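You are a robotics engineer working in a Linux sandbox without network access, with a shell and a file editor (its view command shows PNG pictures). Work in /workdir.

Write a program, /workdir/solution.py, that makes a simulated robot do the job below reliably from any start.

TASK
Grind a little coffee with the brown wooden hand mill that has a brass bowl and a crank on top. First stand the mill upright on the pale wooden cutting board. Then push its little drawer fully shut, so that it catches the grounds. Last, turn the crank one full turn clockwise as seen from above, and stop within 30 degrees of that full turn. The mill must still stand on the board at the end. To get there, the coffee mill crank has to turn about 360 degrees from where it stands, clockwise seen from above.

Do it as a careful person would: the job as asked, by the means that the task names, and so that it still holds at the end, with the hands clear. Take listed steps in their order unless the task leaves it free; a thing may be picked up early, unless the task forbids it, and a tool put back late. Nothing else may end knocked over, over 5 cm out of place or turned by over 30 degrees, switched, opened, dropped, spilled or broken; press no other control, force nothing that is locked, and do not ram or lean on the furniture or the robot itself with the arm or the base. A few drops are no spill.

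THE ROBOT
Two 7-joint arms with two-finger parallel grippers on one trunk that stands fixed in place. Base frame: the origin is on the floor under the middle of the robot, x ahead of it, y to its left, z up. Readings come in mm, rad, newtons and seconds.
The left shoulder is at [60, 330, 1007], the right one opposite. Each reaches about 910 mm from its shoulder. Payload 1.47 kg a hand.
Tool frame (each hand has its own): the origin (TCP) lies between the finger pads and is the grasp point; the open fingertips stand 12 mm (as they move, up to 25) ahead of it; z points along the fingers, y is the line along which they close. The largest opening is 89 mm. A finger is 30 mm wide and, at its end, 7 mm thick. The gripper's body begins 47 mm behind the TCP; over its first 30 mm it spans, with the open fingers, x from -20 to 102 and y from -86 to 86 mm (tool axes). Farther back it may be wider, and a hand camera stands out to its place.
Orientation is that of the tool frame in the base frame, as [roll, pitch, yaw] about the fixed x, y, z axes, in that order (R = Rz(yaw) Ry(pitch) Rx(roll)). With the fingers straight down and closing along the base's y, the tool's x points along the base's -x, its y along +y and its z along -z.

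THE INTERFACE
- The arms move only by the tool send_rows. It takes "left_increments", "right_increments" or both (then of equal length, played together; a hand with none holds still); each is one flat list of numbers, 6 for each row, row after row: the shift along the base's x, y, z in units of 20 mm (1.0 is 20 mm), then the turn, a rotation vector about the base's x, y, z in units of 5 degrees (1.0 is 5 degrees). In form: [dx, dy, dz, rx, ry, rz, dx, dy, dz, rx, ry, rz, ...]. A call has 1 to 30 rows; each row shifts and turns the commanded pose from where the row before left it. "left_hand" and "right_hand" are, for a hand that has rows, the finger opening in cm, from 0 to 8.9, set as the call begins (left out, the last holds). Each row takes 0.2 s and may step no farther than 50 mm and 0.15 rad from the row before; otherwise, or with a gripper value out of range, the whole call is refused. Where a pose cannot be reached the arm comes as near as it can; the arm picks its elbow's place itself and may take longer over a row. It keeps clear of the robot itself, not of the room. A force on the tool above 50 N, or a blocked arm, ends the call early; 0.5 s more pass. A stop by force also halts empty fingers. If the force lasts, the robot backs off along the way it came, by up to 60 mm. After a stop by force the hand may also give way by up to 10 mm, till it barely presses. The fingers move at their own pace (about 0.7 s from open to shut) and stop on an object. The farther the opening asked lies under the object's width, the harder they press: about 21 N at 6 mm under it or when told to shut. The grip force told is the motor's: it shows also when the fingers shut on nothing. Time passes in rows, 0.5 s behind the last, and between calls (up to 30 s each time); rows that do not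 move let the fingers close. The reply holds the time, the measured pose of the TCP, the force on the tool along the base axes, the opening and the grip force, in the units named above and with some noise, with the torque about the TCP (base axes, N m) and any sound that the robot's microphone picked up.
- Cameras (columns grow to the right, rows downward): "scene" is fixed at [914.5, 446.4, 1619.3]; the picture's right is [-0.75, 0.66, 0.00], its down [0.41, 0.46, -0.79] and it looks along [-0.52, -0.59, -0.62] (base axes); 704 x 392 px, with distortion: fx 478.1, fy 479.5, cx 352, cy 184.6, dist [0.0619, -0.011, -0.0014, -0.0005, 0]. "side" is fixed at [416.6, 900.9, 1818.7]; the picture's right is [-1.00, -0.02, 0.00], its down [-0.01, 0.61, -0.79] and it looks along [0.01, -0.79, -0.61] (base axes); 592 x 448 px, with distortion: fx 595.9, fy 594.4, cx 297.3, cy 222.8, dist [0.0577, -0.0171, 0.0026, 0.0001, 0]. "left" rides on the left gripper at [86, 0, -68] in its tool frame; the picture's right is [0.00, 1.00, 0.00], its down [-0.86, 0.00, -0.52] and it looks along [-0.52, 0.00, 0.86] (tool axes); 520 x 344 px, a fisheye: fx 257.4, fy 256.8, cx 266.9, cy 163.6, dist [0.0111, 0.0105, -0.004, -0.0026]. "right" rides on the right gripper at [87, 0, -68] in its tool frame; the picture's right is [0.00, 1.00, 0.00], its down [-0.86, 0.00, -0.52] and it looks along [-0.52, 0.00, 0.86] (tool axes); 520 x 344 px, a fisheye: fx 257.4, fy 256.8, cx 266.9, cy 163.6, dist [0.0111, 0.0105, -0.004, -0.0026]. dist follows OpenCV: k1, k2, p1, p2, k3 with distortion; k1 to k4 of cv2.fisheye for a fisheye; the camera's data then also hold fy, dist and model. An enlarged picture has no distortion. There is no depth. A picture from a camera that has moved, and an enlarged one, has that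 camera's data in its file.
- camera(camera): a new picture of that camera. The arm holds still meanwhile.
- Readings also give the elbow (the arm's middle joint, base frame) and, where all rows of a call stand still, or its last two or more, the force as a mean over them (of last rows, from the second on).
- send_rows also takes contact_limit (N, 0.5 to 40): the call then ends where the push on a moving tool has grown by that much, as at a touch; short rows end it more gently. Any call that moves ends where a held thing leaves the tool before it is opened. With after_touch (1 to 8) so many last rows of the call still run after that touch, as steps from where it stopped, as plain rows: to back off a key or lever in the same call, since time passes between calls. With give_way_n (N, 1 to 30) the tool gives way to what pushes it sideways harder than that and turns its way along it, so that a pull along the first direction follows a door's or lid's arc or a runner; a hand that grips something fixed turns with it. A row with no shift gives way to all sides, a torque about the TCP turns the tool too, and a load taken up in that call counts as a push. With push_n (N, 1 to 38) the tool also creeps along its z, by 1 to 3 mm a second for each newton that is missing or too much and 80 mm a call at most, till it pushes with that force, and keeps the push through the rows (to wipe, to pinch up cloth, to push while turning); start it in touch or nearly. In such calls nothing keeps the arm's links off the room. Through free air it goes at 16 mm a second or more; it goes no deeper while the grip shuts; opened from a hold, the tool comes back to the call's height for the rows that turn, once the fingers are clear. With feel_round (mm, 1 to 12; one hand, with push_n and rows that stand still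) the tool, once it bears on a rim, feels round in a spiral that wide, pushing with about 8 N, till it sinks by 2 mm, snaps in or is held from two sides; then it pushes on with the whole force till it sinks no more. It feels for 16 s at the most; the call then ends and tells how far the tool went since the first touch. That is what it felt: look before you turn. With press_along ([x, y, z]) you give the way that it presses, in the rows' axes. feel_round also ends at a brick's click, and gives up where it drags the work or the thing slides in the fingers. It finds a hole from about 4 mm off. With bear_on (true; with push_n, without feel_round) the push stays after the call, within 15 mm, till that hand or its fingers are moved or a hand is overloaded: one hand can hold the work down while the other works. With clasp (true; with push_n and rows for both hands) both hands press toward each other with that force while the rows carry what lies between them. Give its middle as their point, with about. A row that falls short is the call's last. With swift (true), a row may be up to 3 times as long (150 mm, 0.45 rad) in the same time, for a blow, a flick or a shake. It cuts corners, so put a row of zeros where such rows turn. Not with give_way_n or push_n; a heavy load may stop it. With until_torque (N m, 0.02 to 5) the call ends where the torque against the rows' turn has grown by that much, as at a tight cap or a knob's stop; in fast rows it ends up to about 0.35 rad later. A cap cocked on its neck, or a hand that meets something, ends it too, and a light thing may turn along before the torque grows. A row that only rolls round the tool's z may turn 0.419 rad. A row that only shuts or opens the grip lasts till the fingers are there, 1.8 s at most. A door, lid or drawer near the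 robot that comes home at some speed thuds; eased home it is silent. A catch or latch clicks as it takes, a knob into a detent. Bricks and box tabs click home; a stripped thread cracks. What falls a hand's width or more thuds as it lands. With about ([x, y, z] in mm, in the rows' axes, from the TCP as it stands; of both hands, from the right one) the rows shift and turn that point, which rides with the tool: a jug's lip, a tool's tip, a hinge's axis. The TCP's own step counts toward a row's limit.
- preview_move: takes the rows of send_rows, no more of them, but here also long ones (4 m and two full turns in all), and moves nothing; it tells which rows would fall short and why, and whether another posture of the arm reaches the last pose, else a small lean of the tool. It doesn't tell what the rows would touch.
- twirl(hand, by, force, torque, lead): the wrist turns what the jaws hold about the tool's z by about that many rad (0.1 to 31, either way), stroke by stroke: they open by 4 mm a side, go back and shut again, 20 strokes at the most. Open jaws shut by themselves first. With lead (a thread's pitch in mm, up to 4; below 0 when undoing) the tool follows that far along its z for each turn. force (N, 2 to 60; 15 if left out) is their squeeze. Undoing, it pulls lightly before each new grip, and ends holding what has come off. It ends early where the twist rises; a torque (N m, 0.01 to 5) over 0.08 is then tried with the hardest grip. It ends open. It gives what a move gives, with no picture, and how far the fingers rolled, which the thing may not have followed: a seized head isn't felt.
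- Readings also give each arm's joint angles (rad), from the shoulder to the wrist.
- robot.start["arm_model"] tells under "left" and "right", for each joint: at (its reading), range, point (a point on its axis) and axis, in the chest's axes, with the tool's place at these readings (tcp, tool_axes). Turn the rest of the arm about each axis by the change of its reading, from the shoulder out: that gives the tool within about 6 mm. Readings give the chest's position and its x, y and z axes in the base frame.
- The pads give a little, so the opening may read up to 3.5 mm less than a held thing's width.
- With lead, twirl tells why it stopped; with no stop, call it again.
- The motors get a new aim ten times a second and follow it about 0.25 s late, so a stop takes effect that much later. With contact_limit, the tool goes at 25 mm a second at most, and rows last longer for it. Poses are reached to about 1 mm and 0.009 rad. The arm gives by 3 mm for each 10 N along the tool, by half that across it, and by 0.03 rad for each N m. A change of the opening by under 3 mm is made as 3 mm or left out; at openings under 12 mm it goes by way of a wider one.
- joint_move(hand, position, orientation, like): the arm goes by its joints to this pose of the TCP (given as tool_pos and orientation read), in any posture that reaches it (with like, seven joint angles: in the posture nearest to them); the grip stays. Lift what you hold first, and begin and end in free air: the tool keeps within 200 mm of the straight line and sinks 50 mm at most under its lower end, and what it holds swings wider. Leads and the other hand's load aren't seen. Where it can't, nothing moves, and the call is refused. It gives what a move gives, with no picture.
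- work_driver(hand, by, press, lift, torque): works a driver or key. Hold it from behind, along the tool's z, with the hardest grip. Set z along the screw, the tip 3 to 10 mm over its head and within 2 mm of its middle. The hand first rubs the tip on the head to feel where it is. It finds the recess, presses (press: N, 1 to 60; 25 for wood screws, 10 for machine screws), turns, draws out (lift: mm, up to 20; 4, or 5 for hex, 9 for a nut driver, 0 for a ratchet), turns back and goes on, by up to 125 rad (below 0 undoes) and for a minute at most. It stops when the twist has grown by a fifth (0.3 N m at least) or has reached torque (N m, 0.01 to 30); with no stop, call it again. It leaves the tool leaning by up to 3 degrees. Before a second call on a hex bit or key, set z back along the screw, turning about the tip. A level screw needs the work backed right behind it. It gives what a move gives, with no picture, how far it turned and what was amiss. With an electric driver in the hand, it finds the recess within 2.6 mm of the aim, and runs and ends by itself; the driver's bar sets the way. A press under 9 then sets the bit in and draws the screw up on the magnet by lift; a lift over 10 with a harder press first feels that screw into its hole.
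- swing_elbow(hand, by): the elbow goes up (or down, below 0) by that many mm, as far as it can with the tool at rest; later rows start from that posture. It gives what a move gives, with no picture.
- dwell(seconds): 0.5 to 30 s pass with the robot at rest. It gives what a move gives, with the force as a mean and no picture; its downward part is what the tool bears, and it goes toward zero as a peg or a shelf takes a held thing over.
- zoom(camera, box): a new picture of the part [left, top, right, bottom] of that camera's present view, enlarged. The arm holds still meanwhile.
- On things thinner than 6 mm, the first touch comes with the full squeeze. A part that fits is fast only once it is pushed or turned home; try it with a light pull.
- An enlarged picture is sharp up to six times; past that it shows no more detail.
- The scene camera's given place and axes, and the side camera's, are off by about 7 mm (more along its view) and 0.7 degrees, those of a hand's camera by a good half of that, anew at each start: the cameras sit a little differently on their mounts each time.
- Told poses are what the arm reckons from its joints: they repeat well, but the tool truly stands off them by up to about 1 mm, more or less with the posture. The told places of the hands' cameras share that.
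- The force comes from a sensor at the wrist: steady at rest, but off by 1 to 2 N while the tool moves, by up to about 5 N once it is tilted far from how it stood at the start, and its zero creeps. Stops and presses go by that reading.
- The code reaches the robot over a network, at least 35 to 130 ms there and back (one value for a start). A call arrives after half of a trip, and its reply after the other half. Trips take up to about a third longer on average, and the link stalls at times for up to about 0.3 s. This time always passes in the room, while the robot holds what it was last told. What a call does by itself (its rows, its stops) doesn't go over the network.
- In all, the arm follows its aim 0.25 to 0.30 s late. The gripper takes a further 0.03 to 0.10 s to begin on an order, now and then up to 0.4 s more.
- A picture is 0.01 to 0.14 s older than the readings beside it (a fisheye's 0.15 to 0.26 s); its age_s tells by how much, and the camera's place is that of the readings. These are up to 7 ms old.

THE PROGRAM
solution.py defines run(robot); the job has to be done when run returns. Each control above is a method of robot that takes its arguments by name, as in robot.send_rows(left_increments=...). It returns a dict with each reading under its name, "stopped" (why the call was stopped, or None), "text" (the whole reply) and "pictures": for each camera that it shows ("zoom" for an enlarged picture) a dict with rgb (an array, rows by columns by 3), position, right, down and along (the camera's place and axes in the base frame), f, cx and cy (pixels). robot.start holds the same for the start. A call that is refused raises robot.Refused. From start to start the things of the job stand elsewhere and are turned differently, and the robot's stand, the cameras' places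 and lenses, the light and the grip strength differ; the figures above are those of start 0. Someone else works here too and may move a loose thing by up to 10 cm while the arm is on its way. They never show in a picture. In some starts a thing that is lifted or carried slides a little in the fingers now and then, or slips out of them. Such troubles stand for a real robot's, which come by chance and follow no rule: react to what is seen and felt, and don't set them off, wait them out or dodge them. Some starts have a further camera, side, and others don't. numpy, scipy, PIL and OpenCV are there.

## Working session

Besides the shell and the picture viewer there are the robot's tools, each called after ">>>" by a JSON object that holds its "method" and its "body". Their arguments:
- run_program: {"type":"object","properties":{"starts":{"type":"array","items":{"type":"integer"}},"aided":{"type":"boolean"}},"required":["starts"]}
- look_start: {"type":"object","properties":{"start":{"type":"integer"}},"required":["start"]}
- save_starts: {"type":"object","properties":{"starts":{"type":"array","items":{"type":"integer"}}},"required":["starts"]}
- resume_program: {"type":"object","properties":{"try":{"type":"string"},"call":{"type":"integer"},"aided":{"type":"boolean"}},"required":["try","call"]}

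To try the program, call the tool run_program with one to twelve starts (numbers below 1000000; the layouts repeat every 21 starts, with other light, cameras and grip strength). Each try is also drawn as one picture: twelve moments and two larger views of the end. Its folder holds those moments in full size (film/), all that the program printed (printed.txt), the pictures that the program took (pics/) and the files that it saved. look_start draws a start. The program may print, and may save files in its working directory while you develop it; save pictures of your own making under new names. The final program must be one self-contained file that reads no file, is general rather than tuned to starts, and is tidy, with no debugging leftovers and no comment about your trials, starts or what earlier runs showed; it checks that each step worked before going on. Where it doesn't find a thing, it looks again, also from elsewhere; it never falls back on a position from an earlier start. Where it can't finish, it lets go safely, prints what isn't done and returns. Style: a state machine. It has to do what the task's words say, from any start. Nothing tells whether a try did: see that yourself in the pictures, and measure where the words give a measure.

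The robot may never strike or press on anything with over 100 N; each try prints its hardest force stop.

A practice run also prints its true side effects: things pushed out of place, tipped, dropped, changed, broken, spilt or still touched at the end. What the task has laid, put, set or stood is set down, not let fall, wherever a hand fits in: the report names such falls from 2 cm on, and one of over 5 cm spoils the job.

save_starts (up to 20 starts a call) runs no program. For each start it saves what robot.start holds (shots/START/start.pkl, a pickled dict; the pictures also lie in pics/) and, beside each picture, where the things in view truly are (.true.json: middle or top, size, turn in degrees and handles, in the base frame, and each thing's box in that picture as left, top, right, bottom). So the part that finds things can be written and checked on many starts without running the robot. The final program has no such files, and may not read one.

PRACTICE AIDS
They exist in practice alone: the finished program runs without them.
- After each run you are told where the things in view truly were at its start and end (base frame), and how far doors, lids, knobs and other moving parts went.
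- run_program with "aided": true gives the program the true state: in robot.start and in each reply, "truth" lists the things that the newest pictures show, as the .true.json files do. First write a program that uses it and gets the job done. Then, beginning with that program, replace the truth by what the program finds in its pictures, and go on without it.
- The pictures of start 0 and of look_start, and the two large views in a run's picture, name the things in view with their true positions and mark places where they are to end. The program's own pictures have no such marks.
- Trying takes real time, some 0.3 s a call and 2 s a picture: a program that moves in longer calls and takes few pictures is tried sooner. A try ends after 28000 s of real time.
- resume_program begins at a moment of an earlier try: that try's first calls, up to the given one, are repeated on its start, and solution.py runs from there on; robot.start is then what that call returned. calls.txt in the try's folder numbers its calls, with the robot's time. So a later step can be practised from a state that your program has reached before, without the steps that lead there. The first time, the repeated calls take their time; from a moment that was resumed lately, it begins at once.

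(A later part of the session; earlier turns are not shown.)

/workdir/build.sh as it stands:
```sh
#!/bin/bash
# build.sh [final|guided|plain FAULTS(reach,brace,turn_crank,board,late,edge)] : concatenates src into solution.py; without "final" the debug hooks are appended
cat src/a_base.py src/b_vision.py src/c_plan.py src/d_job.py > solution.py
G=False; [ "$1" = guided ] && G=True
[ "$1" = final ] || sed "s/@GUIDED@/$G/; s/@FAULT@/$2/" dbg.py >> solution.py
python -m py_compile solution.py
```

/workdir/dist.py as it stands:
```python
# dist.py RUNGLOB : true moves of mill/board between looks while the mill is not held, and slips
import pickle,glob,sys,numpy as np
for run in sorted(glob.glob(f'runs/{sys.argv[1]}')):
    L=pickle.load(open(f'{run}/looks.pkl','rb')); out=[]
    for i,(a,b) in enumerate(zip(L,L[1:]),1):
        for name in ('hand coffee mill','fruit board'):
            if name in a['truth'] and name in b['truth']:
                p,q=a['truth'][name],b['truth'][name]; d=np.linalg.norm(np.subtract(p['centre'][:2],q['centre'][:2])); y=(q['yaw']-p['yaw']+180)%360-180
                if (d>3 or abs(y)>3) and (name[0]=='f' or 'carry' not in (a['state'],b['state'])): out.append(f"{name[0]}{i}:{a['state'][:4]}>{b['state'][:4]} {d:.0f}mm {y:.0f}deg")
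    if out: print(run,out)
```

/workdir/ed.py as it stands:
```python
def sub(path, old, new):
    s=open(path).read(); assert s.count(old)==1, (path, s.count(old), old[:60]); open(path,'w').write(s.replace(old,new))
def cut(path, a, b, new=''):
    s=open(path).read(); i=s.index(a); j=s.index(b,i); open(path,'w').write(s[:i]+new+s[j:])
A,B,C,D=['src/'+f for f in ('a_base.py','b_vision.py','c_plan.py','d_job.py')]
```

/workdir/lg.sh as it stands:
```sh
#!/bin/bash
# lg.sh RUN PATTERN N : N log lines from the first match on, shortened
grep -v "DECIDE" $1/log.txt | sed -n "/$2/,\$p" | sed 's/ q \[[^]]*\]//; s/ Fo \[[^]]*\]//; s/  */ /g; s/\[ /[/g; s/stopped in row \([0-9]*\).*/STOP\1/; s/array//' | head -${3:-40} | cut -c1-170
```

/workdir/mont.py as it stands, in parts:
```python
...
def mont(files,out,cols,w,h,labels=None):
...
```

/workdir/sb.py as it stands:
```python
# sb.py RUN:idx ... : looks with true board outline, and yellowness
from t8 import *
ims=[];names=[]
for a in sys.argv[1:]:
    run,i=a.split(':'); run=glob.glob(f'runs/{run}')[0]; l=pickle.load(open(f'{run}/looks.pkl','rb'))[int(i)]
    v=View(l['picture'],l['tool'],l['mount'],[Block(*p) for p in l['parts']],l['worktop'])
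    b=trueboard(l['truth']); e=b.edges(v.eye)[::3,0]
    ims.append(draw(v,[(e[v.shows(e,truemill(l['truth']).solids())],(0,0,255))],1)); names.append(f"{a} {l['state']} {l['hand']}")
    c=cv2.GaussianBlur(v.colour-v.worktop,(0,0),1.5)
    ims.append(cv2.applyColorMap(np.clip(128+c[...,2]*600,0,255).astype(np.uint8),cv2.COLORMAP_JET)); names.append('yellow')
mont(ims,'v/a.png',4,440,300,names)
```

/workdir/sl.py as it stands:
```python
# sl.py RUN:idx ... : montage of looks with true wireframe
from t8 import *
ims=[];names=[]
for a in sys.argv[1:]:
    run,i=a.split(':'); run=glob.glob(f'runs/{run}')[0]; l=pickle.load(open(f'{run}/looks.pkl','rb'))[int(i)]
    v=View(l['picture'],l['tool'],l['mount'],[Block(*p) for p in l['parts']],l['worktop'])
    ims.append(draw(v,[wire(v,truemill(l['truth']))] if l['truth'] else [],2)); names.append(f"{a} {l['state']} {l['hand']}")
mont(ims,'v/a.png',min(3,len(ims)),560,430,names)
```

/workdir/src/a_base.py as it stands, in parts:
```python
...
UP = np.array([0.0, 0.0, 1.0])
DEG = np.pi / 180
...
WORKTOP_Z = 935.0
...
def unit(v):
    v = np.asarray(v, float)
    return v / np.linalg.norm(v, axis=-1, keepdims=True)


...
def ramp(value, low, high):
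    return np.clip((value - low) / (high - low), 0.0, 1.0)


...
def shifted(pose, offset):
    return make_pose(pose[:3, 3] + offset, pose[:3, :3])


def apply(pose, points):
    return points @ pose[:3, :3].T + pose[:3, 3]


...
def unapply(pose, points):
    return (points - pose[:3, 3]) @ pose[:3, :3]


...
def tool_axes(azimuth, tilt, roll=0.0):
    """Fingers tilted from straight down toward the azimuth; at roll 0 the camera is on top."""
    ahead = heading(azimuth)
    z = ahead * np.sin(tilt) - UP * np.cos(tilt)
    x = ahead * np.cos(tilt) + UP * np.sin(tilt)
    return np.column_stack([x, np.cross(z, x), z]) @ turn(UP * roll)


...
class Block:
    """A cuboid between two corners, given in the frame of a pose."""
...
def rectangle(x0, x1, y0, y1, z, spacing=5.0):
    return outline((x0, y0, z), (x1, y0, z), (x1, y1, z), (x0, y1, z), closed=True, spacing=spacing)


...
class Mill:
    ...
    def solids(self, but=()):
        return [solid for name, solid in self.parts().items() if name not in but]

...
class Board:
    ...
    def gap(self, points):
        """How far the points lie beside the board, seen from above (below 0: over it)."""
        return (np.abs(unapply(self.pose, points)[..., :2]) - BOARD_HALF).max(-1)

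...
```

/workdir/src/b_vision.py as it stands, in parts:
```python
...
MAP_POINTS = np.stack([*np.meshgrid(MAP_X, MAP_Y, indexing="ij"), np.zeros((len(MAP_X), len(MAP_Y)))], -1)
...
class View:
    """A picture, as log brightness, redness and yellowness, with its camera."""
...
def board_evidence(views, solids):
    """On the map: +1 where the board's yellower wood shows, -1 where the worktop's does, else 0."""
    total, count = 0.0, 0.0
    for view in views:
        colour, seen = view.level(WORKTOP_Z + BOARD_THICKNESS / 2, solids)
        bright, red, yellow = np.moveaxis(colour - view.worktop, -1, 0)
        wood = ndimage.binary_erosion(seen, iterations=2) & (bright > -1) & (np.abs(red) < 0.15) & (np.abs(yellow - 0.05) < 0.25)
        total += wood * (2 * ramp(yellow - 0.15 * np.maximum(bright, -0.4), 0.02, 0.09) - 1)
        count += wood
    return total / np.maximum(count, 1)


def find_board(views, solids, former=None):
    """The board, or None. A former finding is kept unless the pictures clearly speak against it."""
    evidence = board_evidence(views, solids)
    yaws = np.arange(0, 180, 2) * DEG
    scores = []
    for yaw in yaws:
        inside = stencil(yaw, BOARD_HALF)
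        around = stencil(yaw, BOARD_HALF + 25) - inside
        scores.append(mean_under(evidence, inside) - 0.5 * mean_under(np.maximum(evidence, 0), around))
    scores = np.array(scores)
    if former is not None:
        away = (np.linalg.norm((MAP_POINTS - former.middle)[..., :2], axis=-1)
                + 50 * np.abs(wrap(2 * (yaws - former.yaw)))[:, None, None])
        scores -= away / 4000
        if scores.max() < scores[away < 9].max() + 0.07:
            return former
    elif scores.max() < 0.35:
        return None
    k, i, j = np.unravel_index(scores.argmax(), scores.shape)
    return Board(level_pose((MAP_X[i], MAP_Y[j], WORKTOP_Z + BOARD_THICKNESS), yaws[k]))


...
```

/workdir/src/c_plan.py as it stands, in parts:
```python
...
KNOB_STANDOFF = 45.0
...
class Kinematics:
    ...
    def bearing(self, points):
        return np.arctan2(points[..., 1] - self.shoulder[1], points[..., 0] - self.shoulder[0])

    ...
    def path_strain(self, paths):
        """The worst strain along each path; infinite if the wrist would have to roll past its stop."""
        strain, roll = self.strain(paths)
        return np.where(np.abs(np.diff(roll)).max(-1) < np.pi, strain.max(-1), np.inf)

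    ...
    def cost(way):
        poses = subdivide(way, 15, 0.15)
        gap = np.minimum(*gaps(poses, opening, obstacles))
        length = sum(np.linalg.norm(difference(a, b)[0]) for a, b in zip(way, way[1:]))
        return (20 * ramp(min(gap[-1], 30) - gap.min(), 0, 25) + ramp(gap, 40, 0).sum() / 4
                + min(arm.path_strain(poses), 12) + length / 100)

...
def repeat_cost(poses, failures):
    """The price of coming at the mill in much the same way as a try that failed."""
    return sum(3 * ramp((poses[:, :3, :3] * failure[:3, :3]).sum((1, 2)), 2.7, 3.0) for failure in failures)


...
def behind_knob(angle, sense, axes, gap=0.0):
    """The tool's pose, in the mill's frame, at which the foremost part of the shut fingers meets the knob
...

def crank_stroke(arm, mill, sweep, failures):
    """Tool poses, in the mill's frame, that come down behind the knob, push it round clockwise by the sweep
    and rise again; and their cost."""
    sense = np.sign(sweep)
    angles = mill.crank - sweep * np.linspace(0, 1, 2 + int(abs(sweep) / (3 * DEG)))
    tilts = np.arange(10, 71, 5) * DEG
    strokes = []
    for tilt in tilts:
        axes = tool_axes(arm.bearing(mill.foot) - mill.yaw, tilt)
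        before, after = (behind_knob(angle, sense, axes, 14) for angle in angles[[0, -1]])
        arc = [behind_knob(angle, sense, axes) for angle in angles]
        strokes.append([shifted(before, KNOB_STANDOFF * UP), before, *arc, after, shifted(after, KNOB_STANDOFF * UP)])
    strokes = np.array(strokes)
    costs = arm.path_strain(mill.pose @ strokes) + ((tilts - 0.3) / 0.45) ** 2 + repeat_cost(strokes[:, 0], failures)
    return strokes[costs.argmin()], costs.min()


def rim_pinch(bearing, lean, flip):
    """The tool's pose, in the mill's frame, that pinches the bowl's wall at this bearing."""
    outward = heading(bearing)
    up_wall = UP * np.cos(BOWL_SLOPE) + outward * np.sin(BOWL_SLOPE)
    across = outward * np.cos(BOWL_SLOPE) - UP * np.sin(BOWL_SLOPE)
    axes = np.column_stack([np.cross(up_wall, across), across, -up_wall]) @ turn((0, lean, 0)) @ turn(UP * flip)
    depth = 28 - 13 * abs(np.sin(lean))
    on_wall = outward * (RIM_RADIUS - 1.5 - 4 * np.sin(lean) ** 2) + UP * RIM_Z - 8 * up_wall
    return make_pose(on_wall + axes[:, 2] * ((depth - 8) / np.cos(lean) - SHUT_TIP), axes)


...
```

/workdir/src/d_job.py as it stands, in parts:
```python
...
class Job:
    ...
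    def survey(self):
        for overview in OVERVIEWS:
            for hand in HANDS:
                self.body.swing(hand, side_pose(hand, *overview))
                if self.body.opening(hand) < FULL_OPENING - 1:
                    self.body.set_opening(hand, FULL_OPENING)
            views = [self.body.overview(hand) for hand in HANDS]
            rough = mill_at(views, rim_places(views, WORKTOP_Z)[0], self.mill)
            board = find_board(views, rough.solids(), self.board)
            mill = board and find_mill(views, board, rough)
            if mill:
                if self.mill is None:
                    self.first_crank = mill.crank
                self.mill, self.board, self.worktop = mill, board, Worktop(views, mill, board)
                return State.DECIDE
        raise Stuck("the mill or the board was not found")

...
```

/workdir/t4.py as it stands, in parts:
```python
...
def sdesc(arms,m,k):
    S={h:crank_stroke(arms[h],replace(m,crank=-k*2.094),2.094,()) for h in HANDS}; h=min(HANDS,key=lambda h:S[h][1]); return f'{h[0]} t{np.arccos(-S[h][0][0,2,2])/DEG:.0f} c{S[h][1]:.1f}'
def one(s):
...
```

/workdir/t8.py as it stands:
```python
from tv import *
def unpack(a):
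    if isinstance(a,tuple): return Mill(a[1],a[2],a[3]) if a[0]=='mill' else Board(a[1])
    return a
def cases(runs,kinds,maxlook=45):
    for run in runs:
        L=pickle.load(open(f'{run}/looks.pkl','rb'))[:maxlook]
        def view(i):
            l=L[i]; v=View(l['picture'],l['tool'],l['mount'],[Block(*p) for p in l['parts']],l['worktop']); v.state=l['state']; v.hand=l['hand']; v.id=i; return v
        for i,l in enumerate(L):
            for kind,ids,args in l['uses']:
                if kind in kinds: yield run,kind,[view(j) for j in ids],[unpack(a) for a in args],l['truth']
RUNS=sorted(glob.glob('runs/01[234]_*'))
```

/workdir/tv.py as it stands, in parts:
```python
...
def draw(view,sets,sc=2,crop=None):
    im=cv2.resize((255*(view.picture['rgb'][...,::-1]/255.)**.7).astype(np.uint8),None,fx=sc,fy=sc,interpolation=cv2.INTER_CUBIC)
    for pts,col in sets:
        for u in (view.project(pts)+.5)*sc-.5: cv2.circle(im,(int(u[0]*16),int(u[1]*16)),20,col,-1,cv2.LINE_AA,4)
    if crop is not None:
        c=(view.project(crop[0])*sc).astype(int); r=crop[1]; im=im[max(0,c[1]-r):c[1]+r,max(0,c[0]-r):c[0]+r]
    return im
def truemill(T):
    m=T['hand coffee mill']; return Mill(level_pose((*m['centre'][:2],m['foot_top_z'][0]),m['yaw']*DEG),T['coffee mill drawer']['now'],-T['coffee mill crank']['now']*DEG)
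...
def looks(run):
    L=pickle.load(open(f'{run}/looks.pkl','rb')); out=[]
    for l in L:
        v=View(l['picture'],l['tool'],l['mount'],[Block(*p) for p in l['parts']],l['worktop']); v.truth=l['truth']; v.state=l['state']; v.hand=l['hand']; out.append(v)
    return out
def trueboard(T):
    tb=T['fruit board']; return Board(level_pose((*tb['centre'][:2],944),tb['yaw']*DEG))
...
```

>>> {"method": "run_program", "body": {"starts": [400,402,403,404,406,407,409,413], "aided": true}}

```text
start 400: the program ran to its end; ended at 341 s after 117 calls; force stops 0; side effects: none; picture: runs/017_start400/film.png
truly, at the start (base frame, mm): hand coffee mill middle [662.0, 12.0, 1009.0], turned 2.0 degrees; fruit board middle [682.0, -184.0, 939.0], turned 149.0 degrees; coffee mill drawer middle [664.0, -48.0, 964.0], slid to 50.0 (shut 0.0, open 70.0); coffee mill crank middle [727.0, 14.0, 1119.0], turned to -0.0 degrees (shut 0.0, open 360.0)
truly, at the end (base frame, mm): hand coffee mill middle [686.0, -184.0, 1018.0], turned -31.0 degrees; fruit board middle [682.0, -184.0, 939.0], turned 149.0 degrees; coffee mill drawer middle [681.0, -192.0, 973.0], slid to 0.0 (shut 0.0, open 70.0); coffee mill crank middle [742.0, -217.0, 1128.0], turned to 359.5 degrees (shut 0.0, open 360.0)
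truly, parts that move: coffee mill drawer slides from 0 (shut) to 70 (open) mm: 50 at the start, -0 to 50 on the way, 0 at the end; coffee mill crank turns from 0 (shut) to 360 (open) degrees: -0 at the start, -6.7 to 359.5 on the way, 359.5 at the end; dishcloth drawer slides from 0 (shut) to 377 (open) mm: 0 at the start, 0 to 0 on the way, 0 at the end; pepper roaster switch turns from -8 (shut) to 8 (open) degrees: -8 at the start, -8 to -8 on the way, -8 at the end; egg cooker switch turns from -8 (shut) to 8 (open) degrees: -8 at the start, -8 to -8 on the way, -8 at the end; picnic drawer slides from 0 (shut) to 377 (open) mm: 0 at the start, 0 to 0 on the way, 0 at the end; soda maker sealing collar slides from 0 (shut) to 8 (open) mm: 0.2 at the start, 0.2 to 0.2 on the way, 0.2 at the end
The mill stands on the board with its drawer shut; the crank went 360 degrees.
SU RE <reach 45,80> RE LI RE LI no14 RE LI BR SH TU TU TU | overhang -2.5

start 402: the program ran to its end; ended at 276 s after 92 calls; force stops 0; side effects: none; picture: runs/017_start402/film.png
truly, at the start (base frame, mm): hand coffee mill middle [708.0, 94.0, 1009.0], turned -93.0 degrees; fruit board middle [639.0, -110.0, 939.0], turned -169.0 degrees; coffee mill drawer middle [648.0, 97.0, 964.0], slid to 50.0 (shut 0.0, open 70.0); coffee mill crank middle [704.0, 29.0, 1119.0], turned to -0.0 degrees (shut 0.0, open 360.0)
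truly, at the end (base frame, mm): hand coffee mill middle [643.0, -109.0, 1018.0], turned -80.0 degrees; fruit board middle [639.0, -110.0, 939.0], turned -169.0 degrees; coffee mill drawer middle [633.0, -111.0, 973.0], slid to 0.0 (shut 0.0, open 70.0); coffee mill crank middle [653.0, -173.0, 1128.0], turned to 360.9 degrees (shut 0.0, open 360.0)
truly, parts that move: coffee mill drawer slides from 0 (shut) to 70 (open) mm: 50 at the start, -0 to 50 on the way, 0 at the end; coffee mill crank turns from 0 (shut) to 360 (open) degrees: -0 at the start, -0.4 to 360.9 on the way, 360.9 at the end; pepper roaster switch turns from -8 (shut) to 8 (open) degrees: -8 at the start, -8 to -8 on the way, -8 at the end; dishcloth drawer slides from 0 (shut) to 377 (open) mm: 0 at the start, 0 to 0 on the way, 0 at the end; egg cooker switch turns from -8 (shut) to 8 (open) degrees: -8 at the start, -8 to -8 on the way, -8 at the end; soda maker sealing collar slides from 0 (shut) to 8 (open) mm: 0.2 at the start, 0.2 to 0.2 on the way, 0.2 at the end
The mill stands on the board with its drawer shut; the crank went 360 degrees.
SU RE LI <edge 79,52> err5 RE err6 err7 err8 LI err10 tilt8 BR SH err16 TU TU TU | overhang -2.6

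start 403: the program ran to its end; ended at 307 s after 103 calls; force stops 0; side effects: none; picture: runs/017_start403/film.png
truly, at the start (base frame, mm): hand coffee mill middle [620.0, 249.0, 1009.0], turned -107.0 degrees; fruit board middle [603.0, -14.0, 939.0], turned 74.0 degrees; coffee mill drawer middle [562.0, 267.0, 964.0], slid to 50.0 (shut 0.0, open 70.0); coffee mill crank middle [601.0, 187.0, 1119.0], turned to -0.0 degrees (shut 0.0, open 360.0)
truly, at the end (base frame, mm): hand coffee mill middle [606.0, -15.0, 1018.0], turned -16.0 degrees; fruit board middle [604.0, -14.0, 939.0], turned 73.0 degrees; coffee mill drawer middle [603.0, -25.0, 973.0], slid to 0.0 (shut 0.0, open 70.0); coffee mill crank middle [669.0, -33.0, 1128.0], turned to 359.6 degrees (shut 0.0, open 360.0)
truly, parts that move: coffee mill drawer slides from 0 (shut) to 70 (open) mm: 50 at the start, -0 to 50 on the way, 0 at the end; coffee mill crank turns from 0 (shut) to 360 (open) degrees: -0 at the start, -0.4 to 359.6 on the way, 359.6 at the end; dishcloth drawer slides from 0 (shut) to 377 (open) mm: 0 at the start, 0 to 0 on the way, 0 at the end; pepper roaster switch turns from -8 (shut) to 8 (open) degrees: -8 at the start, -8 to -8 on the way, -8 at the end; egg cooker switch turns from -8 (shut) to 8 (open) degrees: -8 at the start, -8 to -8 on the way, -8 at the end
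The mill stands on the board with its drawer shut; the crank went 357 degrees.
SU <late 11,91> RE LI no11 SU boardmoved err13 RE err14 err15 err16 LI tilt4 BR SH TU TU TU | overhang -2.8

start 404: the program ran to its end; ended at 324 s after 111 calls; force stops 0; side effects: none; picture: runs/017_start404/film.png
truly, at the start (base frame, mm): hand coffee mill middle [662.0, 220.0, 1009.0], turned 27.0 degrees; fruit board middle [702.0, -139.0, 939.0], turned 172.0 degrees; coffee mill drawer middle [689.0, 166.0, 964.0], slid to 50.0 (shut 0.0, open 70.0); coffee mill crank middle [720.0, 249.0, 1119.0], turned to -0.0 degrees (shut 0.0, open 360.0)
truly, at the end (base frame, mm): hand coffee mill middle [710.0, -144.0, 1018.0], turned -16.0 degrees; fruit board middle [702.0, -139.0, 939.0], turned 172.0 degrees; coffee mill drawer middle [707.0, -154.0, 973.0], slid to 0.0 (shut 0.0, open 70.0); coffee mill crank middle [773.0, -160.0, 1128.0], turned to 358.7 degrees (shut 0.0, open 360.0)
truly, parts that move: coffee mill drawer slides from 0 (shut) to 70 (open) mm: 50 at the start, -0 to 50 on the way, 0 at the end; coffee mill crank turns from 0 (shut) to 360 (open) degrees: -0 at the start, -0 to 358.7 on the way, 358.7 at the end; dishcloth drawer slides from 0 (shut) to 377 (open) mm: 0 at the start, 0 to 0 on the way, 0 at the end; pepper roaster switch turns from -8 (shut) to 8 (open) degrees: -8 at the start, -8 to -8 on the way, -8 at the end; egg cooker switch turns from -8 (shut) to 8 (open) degrees: -8 at the start, -8 to -8 on the way, -8 at the end; picnic drawer slides from 0 (shut) to 377 (open) mm: 0 at the start, 0 to 0 on the way, 0 at the end; soda maker sealing collar slides from 0 (shut) to 8 (open) mm: 0.2 at the start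, 0.2 to 0.2 on the way, 0.2 at the end
The mill stands on the board with its drawer shut; the crank went 360 degrees.
SU <late -23,-64> RE LI boardmoved SU boardmoved RE LI BR SH TU TU TU | overhang 10.4

start 406: the program ran to its end; ended at 308 s after 102 calls; force stops 0; side effects: none; picture: runs/017_start406/film.png
truly, at the start (base frame, mm): hand coffee mill middle [613.0, 176.0, 1009.0], turned -87.0 degrees; fruit board middle [576.0, -95.0, 939.0], turned -97.0 degrees; coffee mill drawer middle [553.0, 173.0, 964.0], slid to 50.0 (shut 0.0, open 70.0); coffee mill crank middle [617.0, 111.0, 1119.0], turned to -0.0 degrees (shut 0.0, open 360.0)
truly, at the end (base frame, mm): hand coffee mill middle [579.0, -90.0, 1018.0], turned -10.0 degrees; fruit board middle [576.0, -96.0, 939.0], turned -97.0 degrees; coffee mill drawer middle [577.0, -100.0, 973.0], slid to 0.0 (shut 0.0, open 70.0); coffee mill crank middle [643.0, -97.0, 1128.0], turned to 356.6 degrees (shut 0.0, open 360.0)
truly, parts that move: coffee mill drawer slides from 0 (shut) to 70 (open) mm: 50 at the start, -0 to 50 on the way, 0 at the end; coffee mill crank turns from 0 (shut) to 360 (open) degrees: -0 at the start, -1.3 to 356.6 on the way, 356.6 at the end; dishcloth drawer slides from 0 (shut) to 377 (open) mm: 0 at the start, 0 to 0 on the way, 0 at the end; pepper roaster switch turns from -8 (shut) to 8 (open) degrees: -8 at the start, -8 to -8 on the way, -8 at the end; picnic drawer slides from 0 (shut) to 377 (open) mm: 0 at the start, 0 to 0 on the way, 0 at the end; egg cooker switch turns from -8 (shut) to 8 (open) degrees: -8 at the start, -8 to -8 on the way, -8 at the end
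The mill stands on the board with its drawer shut; the crank went 358 degrees.
SU RE LI <edge -74,-19> err7 RE err8 no9 err10 RE err11 err12 err13 LI tilt5 BR SH TU TU TU | overhang 1.8

start 407: the program ran to its end; ended at 290 s after 99 calls; force stops 0; side effects: none; picture: runs/017_start407/film.png
truly, at the start (base frame, mm): hand coffee mill middle [707.0, 188.0, 1009.0], turned -7.0 degrees; fruit board middle [647.0, -141.0, 939.0], turned -82.0 degrees; coffee mill drawer middle [699.0, 128.0, 964.0], slid to 50.0 (shut 0.0, open 70.0); coffee mill crank middle [772.0, 180.0, 1119.0], turned to -0.0 degrees (shut 0.0, open 360.0)
truly, at the end (base frame, mm): hand coffee mill middle [644.0, -142.0, 1018.0], turned 7.0 degrees; fruit board middle [647.0, -141.0, 939.0], turned -82.0 degrees; coffee mill drawer middle [645.0, -152.0, 973.0], slid to 0.0 (shut 0.0, open 70.0); coffee mill crank middle [709.0, -139.0, 1128.0], turned to 364.3 degrees (shut 0.0, open 360.0)
truly, parts that move: coffee mill drawer slides from 0 (shut) to 70 (open) mm: 50 at the start, -0 to 50 on the way, 0 at the end; coffee mill crank turns from 0 (shut) to 360 (open) degrees: -0 at the start, -0.7 to 364.3 on the way, 364.3 at the end; pepper roaster switch turns from -8 (shut) to 8 (open) degrees: -8 at the start, -8 to -8 on the way, -8 at the end; dishcloth drawer slides from 0 (shut) to 377 (open) mm: 0 at the start, 0 to 0 on the way, 0 at the end; milk frother start button slides from 0 (shut) to 2 (open) mm: -0 at the start, -0 to -0 on the way, -0 at the end; egg cooker switch turns from -8 (shut) to 8 (open) degrees: -8 at the start, -8 to -8 on the way, -8 at the end
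The mill stands on the board with its drawer shut; the crank went 363 degrees.
SU RE LI <edge 20,-54> RE LI BR SH TU TU TU | overhang -3.6

start 409: the program ran to its end; ended at 303 s after 105 calls; force stops 0; side effects: none; picture: runs/017_start409/film.png
truly, at the start (base frame, mm): hand coffee mill middle [711.0, 196.0, 1009.0], turned -54.0 degrees; fruit board middle [653.0, -129.0, 939.0], turned 7.0 degrees; coffee mill drawer middle [662.0, 161.0, 964.0], slid to 50.0 (shut 0.0, open 70.0); coffee mill crank middle [749.0, 143.0, 1119.0], turned to -0.0 degrees (shut 0.0, open 360.0)
truly, at the end (base frame, mm): hand coffee mill middle [651.0, -126.0, 1018.0], turned 6.0 degrees; fruit board middle [653.0, -129.0, 939.0], turned 7.0 degrees; coffee mill drawer middle [652.0, -136.0, 973.0], slid to 0.0 (shut 0.0, open 70.0); coffee mill crank middle [716.0, -122.0, 1128.0], turned to 362.2 degrees (shut 0.0, open 360.0)
truly, parts that move: coffee mill drawer slides from 0 (shut) to 70 (open) mm: 50 at the start, -0 to 50 on the way, 0 at the end; coffee mill crank turns from 0 (shut) to 360 (open) degrees: -0 at the start, -0 to 362.2 on the way, 362.2 at the end; dishcloth drawer slides from 0 (shut) to 377 (open) mm: 0 at the start, 0 to 0 on the way, 0 at the end; pepper roaster switch turns from -8 (shut) to 8 (open) degrees: -8 at the start, -8 to -8 on the way, -8 at the end; egg cooker switch turns from -8 (shut) to 8 (open) degrees: -8 at the start, -8 to -8 on the way, -8 at the end; picnic drawer slides from 0 (shut) to 377 (open) mm: 0 at the start, 0 to 0 on the way, 0 at the end
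The mill stands on the board with its drawer shut; the crank went 363 degrees.
SU <board -79,51> RE LI boardmoved RE LI BR SH TU TU TU | overhang -3.7

start 413: the program ran to its end; ended at 639 s after 208 calls; force stops 0; side effects: none; picture: runs/017_start413/film.png
truly, at the start (base frame, mm): hand coffee mill middle [639.0, 30.0, 1009.0], turned 98.0 degrees; fruit board middle [592.0, -231.0, 939.0], turned -13.0 degrees; coffee mill drawer middle [699.0, 38.0, 964.0], slid to 50.0 (shut 0.0, open 70.0); coffee mill crank middle [630.0, 95.0, 1119.0], turned to -0.0 degrees (shut 0.0, open 360.0)
truly, at the end (base frame, mm): hand coffee mill middle [591.0, -227.0, 1018.0], turned -14.0 degrees; fruit board middle [592.0, -228.0, 939.0], turned -13.0 degrees; coffee mill drawer middle [589.0, -237.0, 973.0], slid to 0.0 (shut 0.0, open 70.0); coffee mill crank middle [654.0, -244.0, 1128.0], turned to 360.5 degrees (shut 0.0, open 360.0)
truly, parts that move: coffee mill drawer slides from 0 (shut) to 70 (open) mm: 50 at the start, -0 to 50 on the way, 0 at the end; coffee mill crank turns from 0 (shut) to 360 (open) degrees: -0 at the start, -5.4 to 360.5 on the way, 360.5 at the end; pepper roaster switch turns from -8 (shut) to 8 (open) degrees: -8 at the start, -8 to -8 on the way, -8 at the end; dishcloth drawer slides from 0 (shut) to 377 (open) mm: 0 at the start, 0 to 0 on the way, 0 at the end; egg cooker switch turns from -8 (shut) to 8 (open) degrees: -8 at the start, -8 to -8 on the way, -8 at the end; picnic drawer slides from 0 (shut) to 377 (open) mm: 0 at the start, 0 to 0 on the way, 0 at the end; soda maker sealing collar slides from 0 (shut) to 8 (open) mm: 0.2 at the start, 0.2 to 0.2 on the way, 0.2 at the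 end
The mill stands on the board with its drawer shut; the crank went 360 degrees.
SU RE LI RE LI <edge 47,28> RE LI errboard18 errboard20 errboard22 errboard24 boardmoved errboard28 errboard30 errboard32 errboard34 errboard36 errboard38 errboard40 errboard42 boardmoved errboard46 errboard48 boardmoved errboard54 errboard56 errboard58 errboard60 errboard62 errboard64 errboard66 errboard68 boardmoved tilt4 err73 RE err74 err75 err76 LI tilt5 BR SH TU TU TU | overhang -2.9
```

```bash
cd /workdir; grep -h "plan\|look1[4-9]\|look2[0-8]" runs/017_start413/log.txt | sed 's/  */ /g; s/array//' | cut -c1-150 | head -24; python sb.py 017_start413:17 017_start413:18 017_start413:19 017_start413:20
```

```text
 plan right cost 6.0 bearing 150 lean 0 high goal [ 593. -230. 944.] yaw -12
 plan right cost 6.3 bearing 165 lean 0 high goal [ 593. -230. 944.] yaw -12
 plan right cost 3.8 bearing 210 lean 0 high goal [ 593. -230. 944.] yaw -12
 look14 confirm [ 579.2 -145.7 943.5 25.9 0. 49.7 -4.9] err [ 0.2 0.3 -0.5 -0.1 0. -0.3 0.3] [0.78] 
 look15 confirm [ 578.7 -145.6 943.2 25.9 0. 49.9 -4.9] err [-0.3 0.4 -0.8 -0.1 0. -0.1 0.3] [0.72] 
 look16 confirm [ 578.5 -145.3 943. 26. 0. 50.1 -4.9] err [-0.5 0.7 -1. -0. 0. 0.1 0.3] [0.92] 
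 look18 held [ 580.2 -145.6 957.9 25.6 1. 50.2 -7.7] err [ 1.2 1.4 -1.1 -0.4 0. 0.2 -2.5] [0.89, 0.86, 0.7] 
 look18 board (([554., 400.]), 128) err [-38. 631. -39.] [] NEW
 plan right cost 15.3 bearing 210 lean -1 low goal [571. 130. 935.] yaw 0
 look20 board (([ 608., -164.]), 166) err [16. 67. -1.] [] NEW
 plan right cost 2.1 bearing 210 lean -1 high goal [ 608. -164. 944.] yaw -14
 look22 held [ 608.7 -162. 957.9 -13.5 1.7 50.9 1.2] err [ 1.7 -1. 0.9 -0.5 0.7 0.9 6.4] [0.83, 0.84, 0.46] 
 look22 board (([851., 286.]), 84) err [259. 517. -83.] [] NEW
 plan right cost 58.2 bearing 211 lean -2 low goal [641. 16. 935.] yaw -30
 look24 board (([647., -11.]), 58) err [ 55. 218. 71.] [] NEW
 plan right cost 2.7 bearing 211 lean -2 high goal [647. -11. 944.] yaw -32
 look26 held [649.5 -16.5 956. -30.8 2.7 50.9 3.7] err [ 3.5 -2.5 2. 0.2 0.7 1.1 8.9] [0.83, 0.83, 0.4] 
 look26 board (([ 590., -227.]), 166) err [-2. 2. -1.] [] NEW
 plan right cost 2.8 bearing 209 lean -4 high goal [ 590. -227. 944.] yaw -14
 look28 held [ 613.3 -141.2 954.9 -21. 0.5 50.8 -7.3] err [ 1.3 1.8 -0.1 -0. -0.5 1. -2.1] [0.86, 0.83, 0.44] 
 look28 board (([887., 310.]), 166) err [295. 539. -1.] [] NEW
 plan right cost 71.3 bearing 209 lean -4 low goal [606. 120. 935.] yaw 0
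 plan right cost 18.0 bearing 209 lean -4 low goal [571. 143. 935.] yaw 0
 plan right cost 2.4 bearing 209 lean -4 high goal [593. 43. 944.] yaw 4Traceback (most recent call last):
  File "/workdir/sb.py", line 7, in <module>
    b=trueboard(l['truth']); e=b.edges(v.eye)[::3,0]
                               ^^^^^^^
AttributeError: 'Board' object has no attribute 'edges'
```

View /workdir/v/a.png

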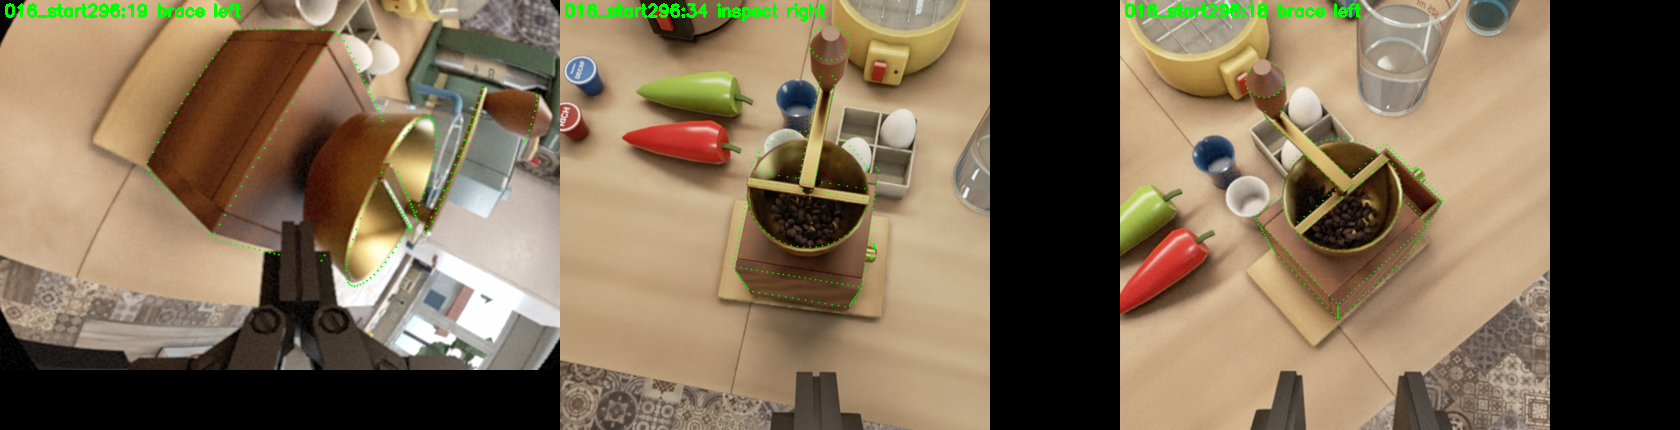

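```bash
cd /workdir; cat > sb.py <<'E'
# sb.py RUN:idx ... : looks with true board outline, and the board evidence on the map
from t8 import *
ims=[];names=[]
for a in sys.argv[1:]:
    run,i=a.split(':'); run=glob.glob(f'runs/{run}')[0]; l=pickle.load(open(f'{run}/looks.pkl','rb'))[int(i)]
    v=View(l['picture'],l['tool'],l['mount'],[Block(*p) for p in l['parts']],l['worktop'])
    b=trueboard(l['truth']); e=apply(b.pose,rectangle(-65,65,-100,100,0,10)[:,0])
    ims.append(draw(v,[(e,(0,0,255))],1)); names.append(f"{a} {l['state']} {l['hand']}")
    ev=board_evidence([v],truemill(l['truth']).solids()); im=cv2.applyColorMap((128+127*ev).astype(np.uint8),cv2.COLORMAP_JET); im[np.abs(b.gap(MAP_POINTS))<1.5]=255
    ims.append(im[::-1,::-1].copy()); names.append('evidence')
mont(ims,'v/a.png',4,400,240,names)
E
python sb.py 017_start413:17 017_start413:18 017_start413:19 017_start413:20
```

```text
(no output)
```

View /workdir/v/a.png

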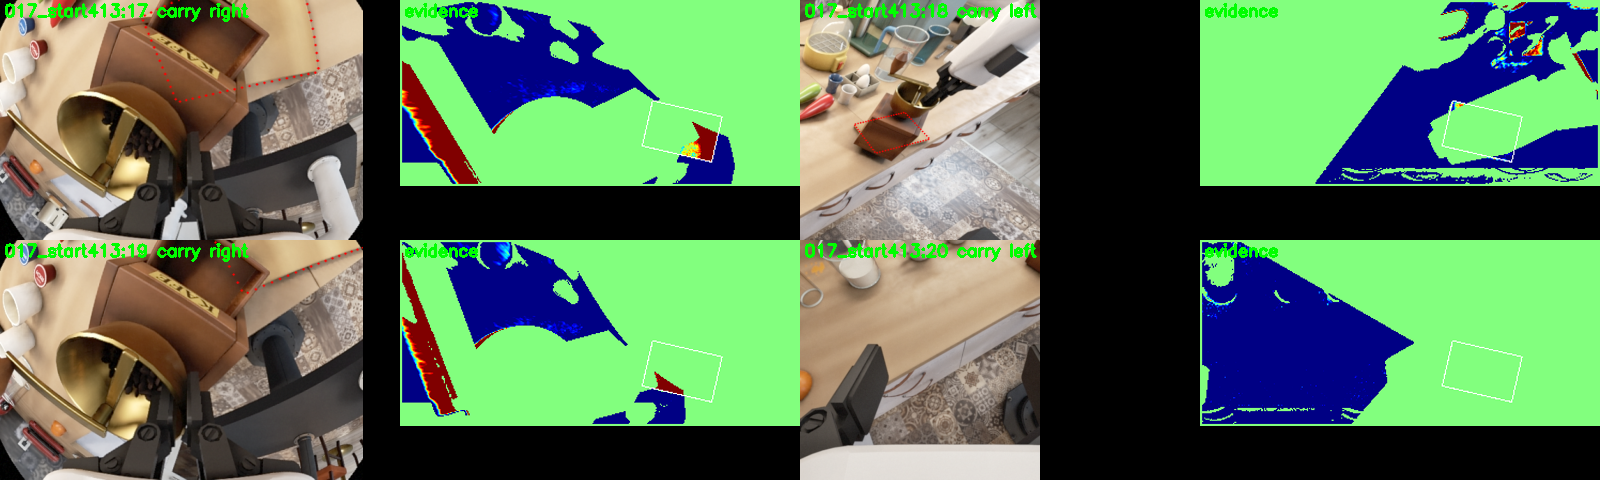

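```bash
cd /workdir; grep -h "plan\|look1[2-9]\|look2[0-3]" runs/017_start404/log.txt | sed 's/  */ /g; s/array//' | cut -c1-130 | sed -n 2,20p; echo; ./lg.sh runs/017_start400 look11 12
```

```text
 look13 board (([ 704., -137.]), 172) err [2. 2. 0.] [] NEW
 look13 find [622.8 68.2 935.1 -0.9 0. 46.8 -1.4] err [ 2.8 1.2 0.1 0.1 0. -3.2 -1.4] [0.55, 0.54] 
 plan right cost 3.5 bearing 195 lean 0 high goal [ 704. -137. 944.] yaw -8
 look14 confirm [621. 70. 935.2 -0.5 0. 49.9 -1.4] err [ 1. 3. 0.2 0.5 0. -0.1 -1.4] [0.72] 
 look15 confirm [620. 67.4 935. -1.1 0. 45.8 -1.4] err [-0. 0.4 0. -0.1 0. -4.2 -1.4] [0.65] 
 look16 confirm [621. 67.1 935.1 -1.2 0. 47.6 -1.4] err [ 1. 0.1 0.1 -0.2 0. -2.4 -1.4] [0.71] 
 look18 held [616.3 68.2 958.2 -1.4 1.2 48.3 -8. ] err [-0.7 1.2 2.2 -0.4 0.2 -1.7 -8. ] [0.77, 0.81, 0.45] 
 look18 board (([ 704., -137.]), 172) err [2. 2. 0.] [] same
 look20 held [663.4 -34.9 955.2 -4.5 0.2 48.5 -8. ] err [ 0.4 -0.9 0.2 -0.5 -0.8 -1.5 -8. ] [0.75, 0.76, 0.44] 
 look20 board (([ 704., -137.]), 172) err [2. 2. 0.] [] same
 look22 held [ 704.4 -137.1 954.3 -8. 0.2 48.7 -6.6] err [ 0.4 -1.1 0.3 0. -0.8 -1.3 -6.6] [0.74, 0.75, 0.5] 
 look22 board (([ 704., -137.]), 172) err [2. 2. 0.] [] same
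 look23 find [ 704.6 -135.5 944.1 -7.8 0. 48.9 -0.3] err [ 1.6 0.5 0.1 0.2 0. -1.1 -0.3] [0.68, 0.68] 
 look23 board (([ 704., -137.]), 172) err [2. 2. 0.] [] same

 look11 confirm [662.5 10.8 934.7 -1.4 0. 49.5 -2.2] err [0.5 -0.2 -0.3 -0.4 0. -0.5 -0.1] [0.75] 
 #32 send_ right n=13 t=100 p [617.5 24. 1075.5] F [0.6 0.2 0.6] w 32.0 0.0 
 look12 confirm [662.5 10.3 934.7 -1. 0. 49.5 -2.2] err [0.5 -0.7 -0.3 0. 0. -0.5 -0.1] [0.8] 
LIFT right turned -2
 #34 send_ right n=3 t=102 p [617.7 24.1 1075.8] F [0.9 -0.3 0.6] w 5.2 24.7 
 #35 send_ right n=9 t=105 p [617.7 23.7 1099.8] F [-1.6 -0.9 0.4] w 5.6 24.0 
CARRY right turned -2
 look14 held None err None [0.4, 0.39, 0.35] [666. 8. 935. 3. 0. 50. -6.7]
SET_DOWN right turned -2
 #38 send_ right n=28 t=108 p [617.3 23.5 1099.6] F [-0.3 -0.6 1. ] w 5.2 24.4 STOP11
 follow False, rest [0.4 0.2 -26.9] [-0.5 0.1 0.1]
LET_GO right turned -2
```

```bash
cd /workdir; ./lg.sh runs/017_start400 LIFT 11 | cut -c1-110; grep -h plan runs/017_start400/log.txt | cut -c1-60; python dist.py '017_start404'; ./lg.sh runs/017_start404 '^SHUT_DRAWER' 9 | cut -c1-110
```

```text
LIFT right turned 1
 #20 send_ right n=3 t=70 p [622.2 -14.7 1078.3] F [1.7 1.8 2. ] w 7.6 25.1 
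 #21 send_ right n=9 t=73 p [621.6 -14.6 1104.9] F [-1.3 -0.5 2.4] w 0.0 20.5 STOP9
 follow False, rest [0.6 -0.1 -2. ] [-0.4 0.6 -0. ]
CARRY right turned 1
SET_DOWN right turned 1
LET_GO right turned 1
 #24 send_ right n=3 t=75 p [621.7 -14.5 1104.9] F [0.1 0.6 -0.2] w 32.0 0.1 
 #25 send_ right n=5 t=76 p [611. -21.6 1148. ] F [0.2 0.5 -0.2] w 32.0 0.0 
 #26 send_ right n=15 t=80 p [515.5 -71.4 1245.5] F [0.3 1.2 -0.2] w 32.0 0.1 
INSPECT right turned 1
 plan right cost 3.5 bearing 195 lean 0 high goal [ 686. -18
 plan right cost 3.8 bearing 210 lean 0 high goal [ 686. -18
 plan right cost 5.1 bearing 165 lean 0 high goal [ 686. -18
 plan right cost 5.9 bearing 180 lean 0 high goal [ 686. -18
runs/017_start404 ['h31:turn>insp 10mm -7deg']
SHUT_DRAWER right turned 2
 #66 send_ right n=3 t=177 p [399.5 -429.8 1289.8] F [0.2 0.5 0.1] w 0.0 23.1 
 #67 send_ right n=16 t=195 p [678.7 -303.1 985.6] F [0. 0.2 0. ] w 0.0 22.2 
 look26 confirm [704. -134.8 943.5 -8.5 0. 50.4 -0.3] err [0. 1.2 -0.5 -0.5 0. 0.4 -0.3] [0.67] 
 #69 send_ right n=16 t=199 p [687.1 -248. 984.2] F [-2. -3.8 0.1] w 0.0 22.0 
 #70 send_ right n=18 t=203 p [689. -240.8 984.5] F [0.5 -1.2 -0.5] w 0.0 23.0 STOP16
 follow False, rest [0.7 10.2 0.2] [0.3 -0.2 0.7]
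 #71 send_ right n=4 t=205 p [682. -275.9 984.9] F [0. 0.3 0. ] w 0.0 22.7 
 look27 confirm [705.1 -135. 943.4 -7.9 0. 0.4 -0.3] err [1.1 1. -0.6 0.1 0. 0.4 -0.3] [0.85] 
```

```bash
cd /workdir; ./lg.sh runs/017_start404 '^TURN_CRANK' 14 | cut -c1-120; python sl.py 017_start404:29 017_start404:30 017_start404:31
```

```text
TURN_CRANK left turned 3
 #78 joint left n=0 t=222 p [399.4 430. 1290. ] F [-0.9 -0.4 1.5] w 0.0 22.8 
 #79 joint right n=0 t=225 p [540.3 -184. 1245.8] F [-0.2 0. 0.2] w 0.0 22.7 
 look29 confirm [705.9 -135.3 943.9 -8. 0. 0.5 0.8] err [1.9 0.7 -0.1 0. 0. 0.5 0.8] [0.82] 
 #81 send_ right n=3 t=226 p [540.3 -184.1 1245.6] F [-0.1 0. 0.2] w 0.0 23.2 
 #82 send_ right n=11 t=238 p [796.9 -109.3 1195.5] F [0.1 0.1 0.3] w 0.0 22.8 
 #84 send_ right n=10 t=241 p [796.1 -110.3 1151.3] F [0. 0.2 0.4] w 0.0 22.9 
 #85 send_ right n=30 t=248 p [736.8 -212.2 1150.1] F [0.2 0.9 0.6] w 0.0 22.7 
 #86 send_ right n=13 t=251 p [683.5 -206.1 1151.2] F [2.1 1.7 3. ] w 0.0 22.3 
 #87 send_ right n=7 t=253 p [695.1 -216.6 1194.5] F [-0.2 0.2 0.1] w 0.0 22.5 
 #88 send_ right n=7 t=256 p [543.1 -183.7 1245.3] F [-0.1 0.3 0.6] w 0.0 22.6 
INSPECT right turned 122
 look31 find [711.8 -144. 944. -15.6 0. 1.5 121.5] err [2.8 1. 0. -0.6 0. 1.5 -1.2] [0.3, 0.27, 0.8, 0.8, 0.8] 
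 look31 board (([704., -137.]), 172) err [2. 2. 0.] [] same
```

View /workdir/v/a.png

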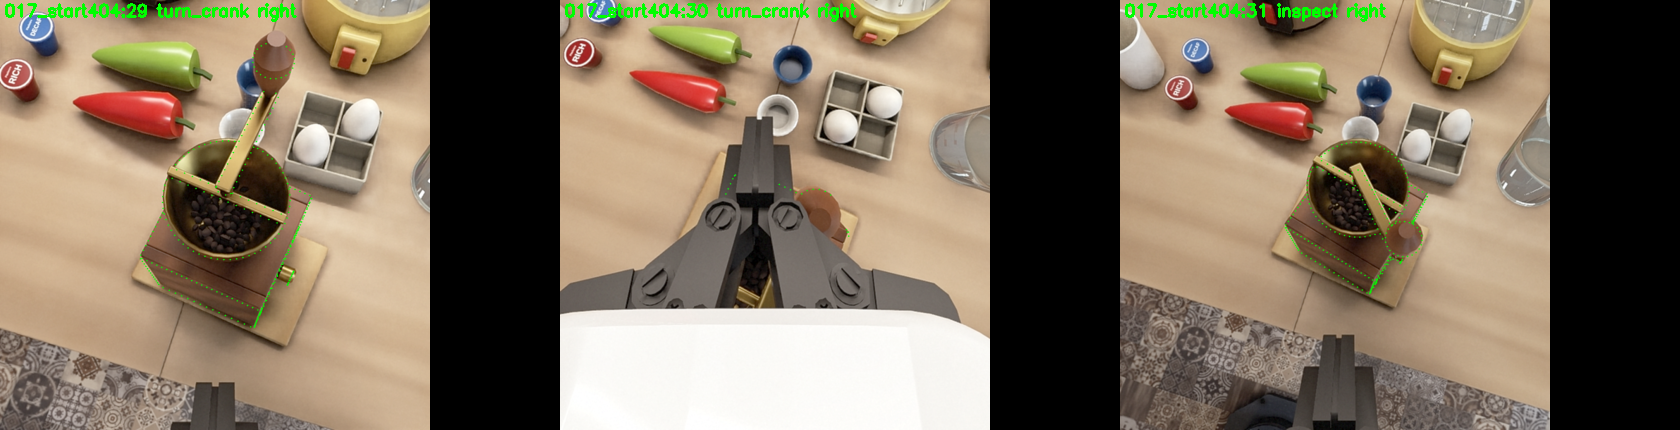

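```bash
cd /workdir; python - <<'E'
from ed import *
cut(C,'def crank_stroke(','def rim_pinch(','''def crank_stroke(arm, mill, sweep, failures):
    """Tool poses, in the mill's frame, that come down behind the knob, push it round clockwise by the sweep
    and rise again; and their cost. Fingers that draw the knob toward the robot should stand steeply."""
    sense, azimuth = np.sign(sweep), arm.bearing(mill.foot) - mill.yaw
    angles = mill.crank - sweep * np.linspace(0, 1, 2 + int(abs(sweep) / (3 * DEG)))
    drawing = np.maximum(-np.cos(angles - sense * np.pi / 2 - azimuth), 0) ** 2
    strokes, costs = [], []
    for first, last in product(np.arange(10, 71, 6) * DEG, repeat=2):
        if abs(last - first) <= abs(sweep) / 3:
            tilts = np.linspace(first, last, len(angles))
            arc = [behind_knob(angle, sense, tool_axes(azimuth, tilt)) for angle, tilt in zip(angles, tilts)]
            before, after = (behind_knob(angles[end], sense, arc[end][:3, :3], 14) for end in (0, -1))
            strokes.append([shifted(before, KNOB_STANDOFF * UP), before, *arc, after, shifted(after, KNOB_STANDOFF * UP)])
            costs.append(np.mean(((tilts - 0.3) / 0.6) ** 2) + 3 * np.max(drawing * np.tan(tilts) ** 2))
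    strokes = np.array(strokes)
    costs = costs + arm.path_strain(mill.pose @ strokes) + repeat_cost(strokes[:, 0], failures)
    return strokes[costs.argmin()], costs.min()


''')
sub(B,'''        wood = ndimage.binary_erosion(seen, iterations=2) & (bright > -1) & (np.abs(red) < 0.15) & (np.abs(yellow - 0.05) < 0.25)
''','''        steep = unit(view.eye - MAP_POINTS - UP * WORKTOP_Z)[..., 2] > np.sin(24 * DEG)
        wood = (ndimage.binary_erosion(seen, iterations=2) & steep
                & (bright > -1) & (np.abs(red) < 0.15) & (np.abs(yellow - 0.05) < 0.25))
''')
sub(B,'''        scores -= away / 4000
''','''        scores -= away / 4000 + ramp(away, 170, 300)
''')
sub(D,'''            board = find_board(views, rough.solids(), self.board)
''','''            board = find_board(views, rough.solids()) or find_board(views, rough.solids(), self.board)
''')
s=open('t4.py').read()
s=s.replace("t{np.arccos(-S[h][0][0,2,2])/DEG:.0f} c","t{np.arccos(-S[h][0][0,2,2])/DEG:.0f}-{np.arccos(-S[h][0][-1,2,2])/DEG:.0f} c"); open('t4.py','w').write(s)
E
cat > t15.py <<'E'
from t8 import *
def berr(b,t): return np.r_[unapply(t.pose,b.middle)[:2],((b.yaw-t.yaw)/DEG+90)%180-90]
def one(run):
    out=[]
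    for run,kind,views,(former,mill),T in cases([run],['board'],44):
        tb=trueboard(T); st=views[0].state; sol=(mill if mill is not None and st!='survey' else truemill(T)).solids()
        if st=='survey':
            b=find_board(views,sol); out.append((st,f'{run[-8:]}:{views[-1].id}',None if b is None else np.abs(berr(b,tb)).max()))
        elif st=='carry':
            f=tb.changed if 0 else Board(shifted(tb.pose,[2,-2,0])); b=find_board(views,sol,f); out.append((st,f'{run[-8:]}:{views[-1].id}',0 if b is f else np.abs(berr(b,tb)).max()))
    return out
if __name__=='__main__':
    from multiprocessing import Pool
    R=sum(Pool(2).map(one,sorted(glob.glob('runs/01[67]_*'))),[])
    print(len(R),[r for r in R if r[2] is None or r[2]>(5 if r[0]=='survey' else 0)])
E
./build.sh; time OMP_NUM_THREADS=1 timeout 400 python t15.py; OMP_NUM_THREADS=1 timeout 170 python t4.py 0 10 | grep -o "crank.*"
```

```text
107 []
crank ['r t40-16 c1.3', 'r t22-22 c0.2', 'r t16-40 c0.7'] 13s
crank ['r t40-16 c1.4', 'r t16-22 c0.0', 'r t22-40 c1.2'] 10s
crank ['r t46-28 c2.0', 'r t28-16 c0.8', 'r t16-46 c0.4'] 16s
crank ['r t28-10 c0.9', 'r t10-28 c0.0', 'r t34-28 c1.1'] 9s
crank ['r t22-16 c0.2', 'l t10-28 c0.0', 'r t34-16 c1.2'] 9s
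crank ['r t46-22 c1.9', 'r t22-22 c0.3', 'r t22-46 c1.0'] 23s
crank ['r t40-16 c2.9', 'r t22-46 c0.4', 'r t46-40 c4.2'] 8s
crank ['r t16-16 c0.2', 'r t10-28 c0.0', 'r t22-10 c0.4'] 8s
crank ['r t34-16 c0.8', 'r t22-16 c0.3', 'r t10-34 c0.2'] 9s
crank ['r t34-16 c0.8', 'r t16-16 c0.1', 'r t10-34 c0.3'] 16s
real	1m56.495s
user	3m3.951s
sys	0m15.262s
```

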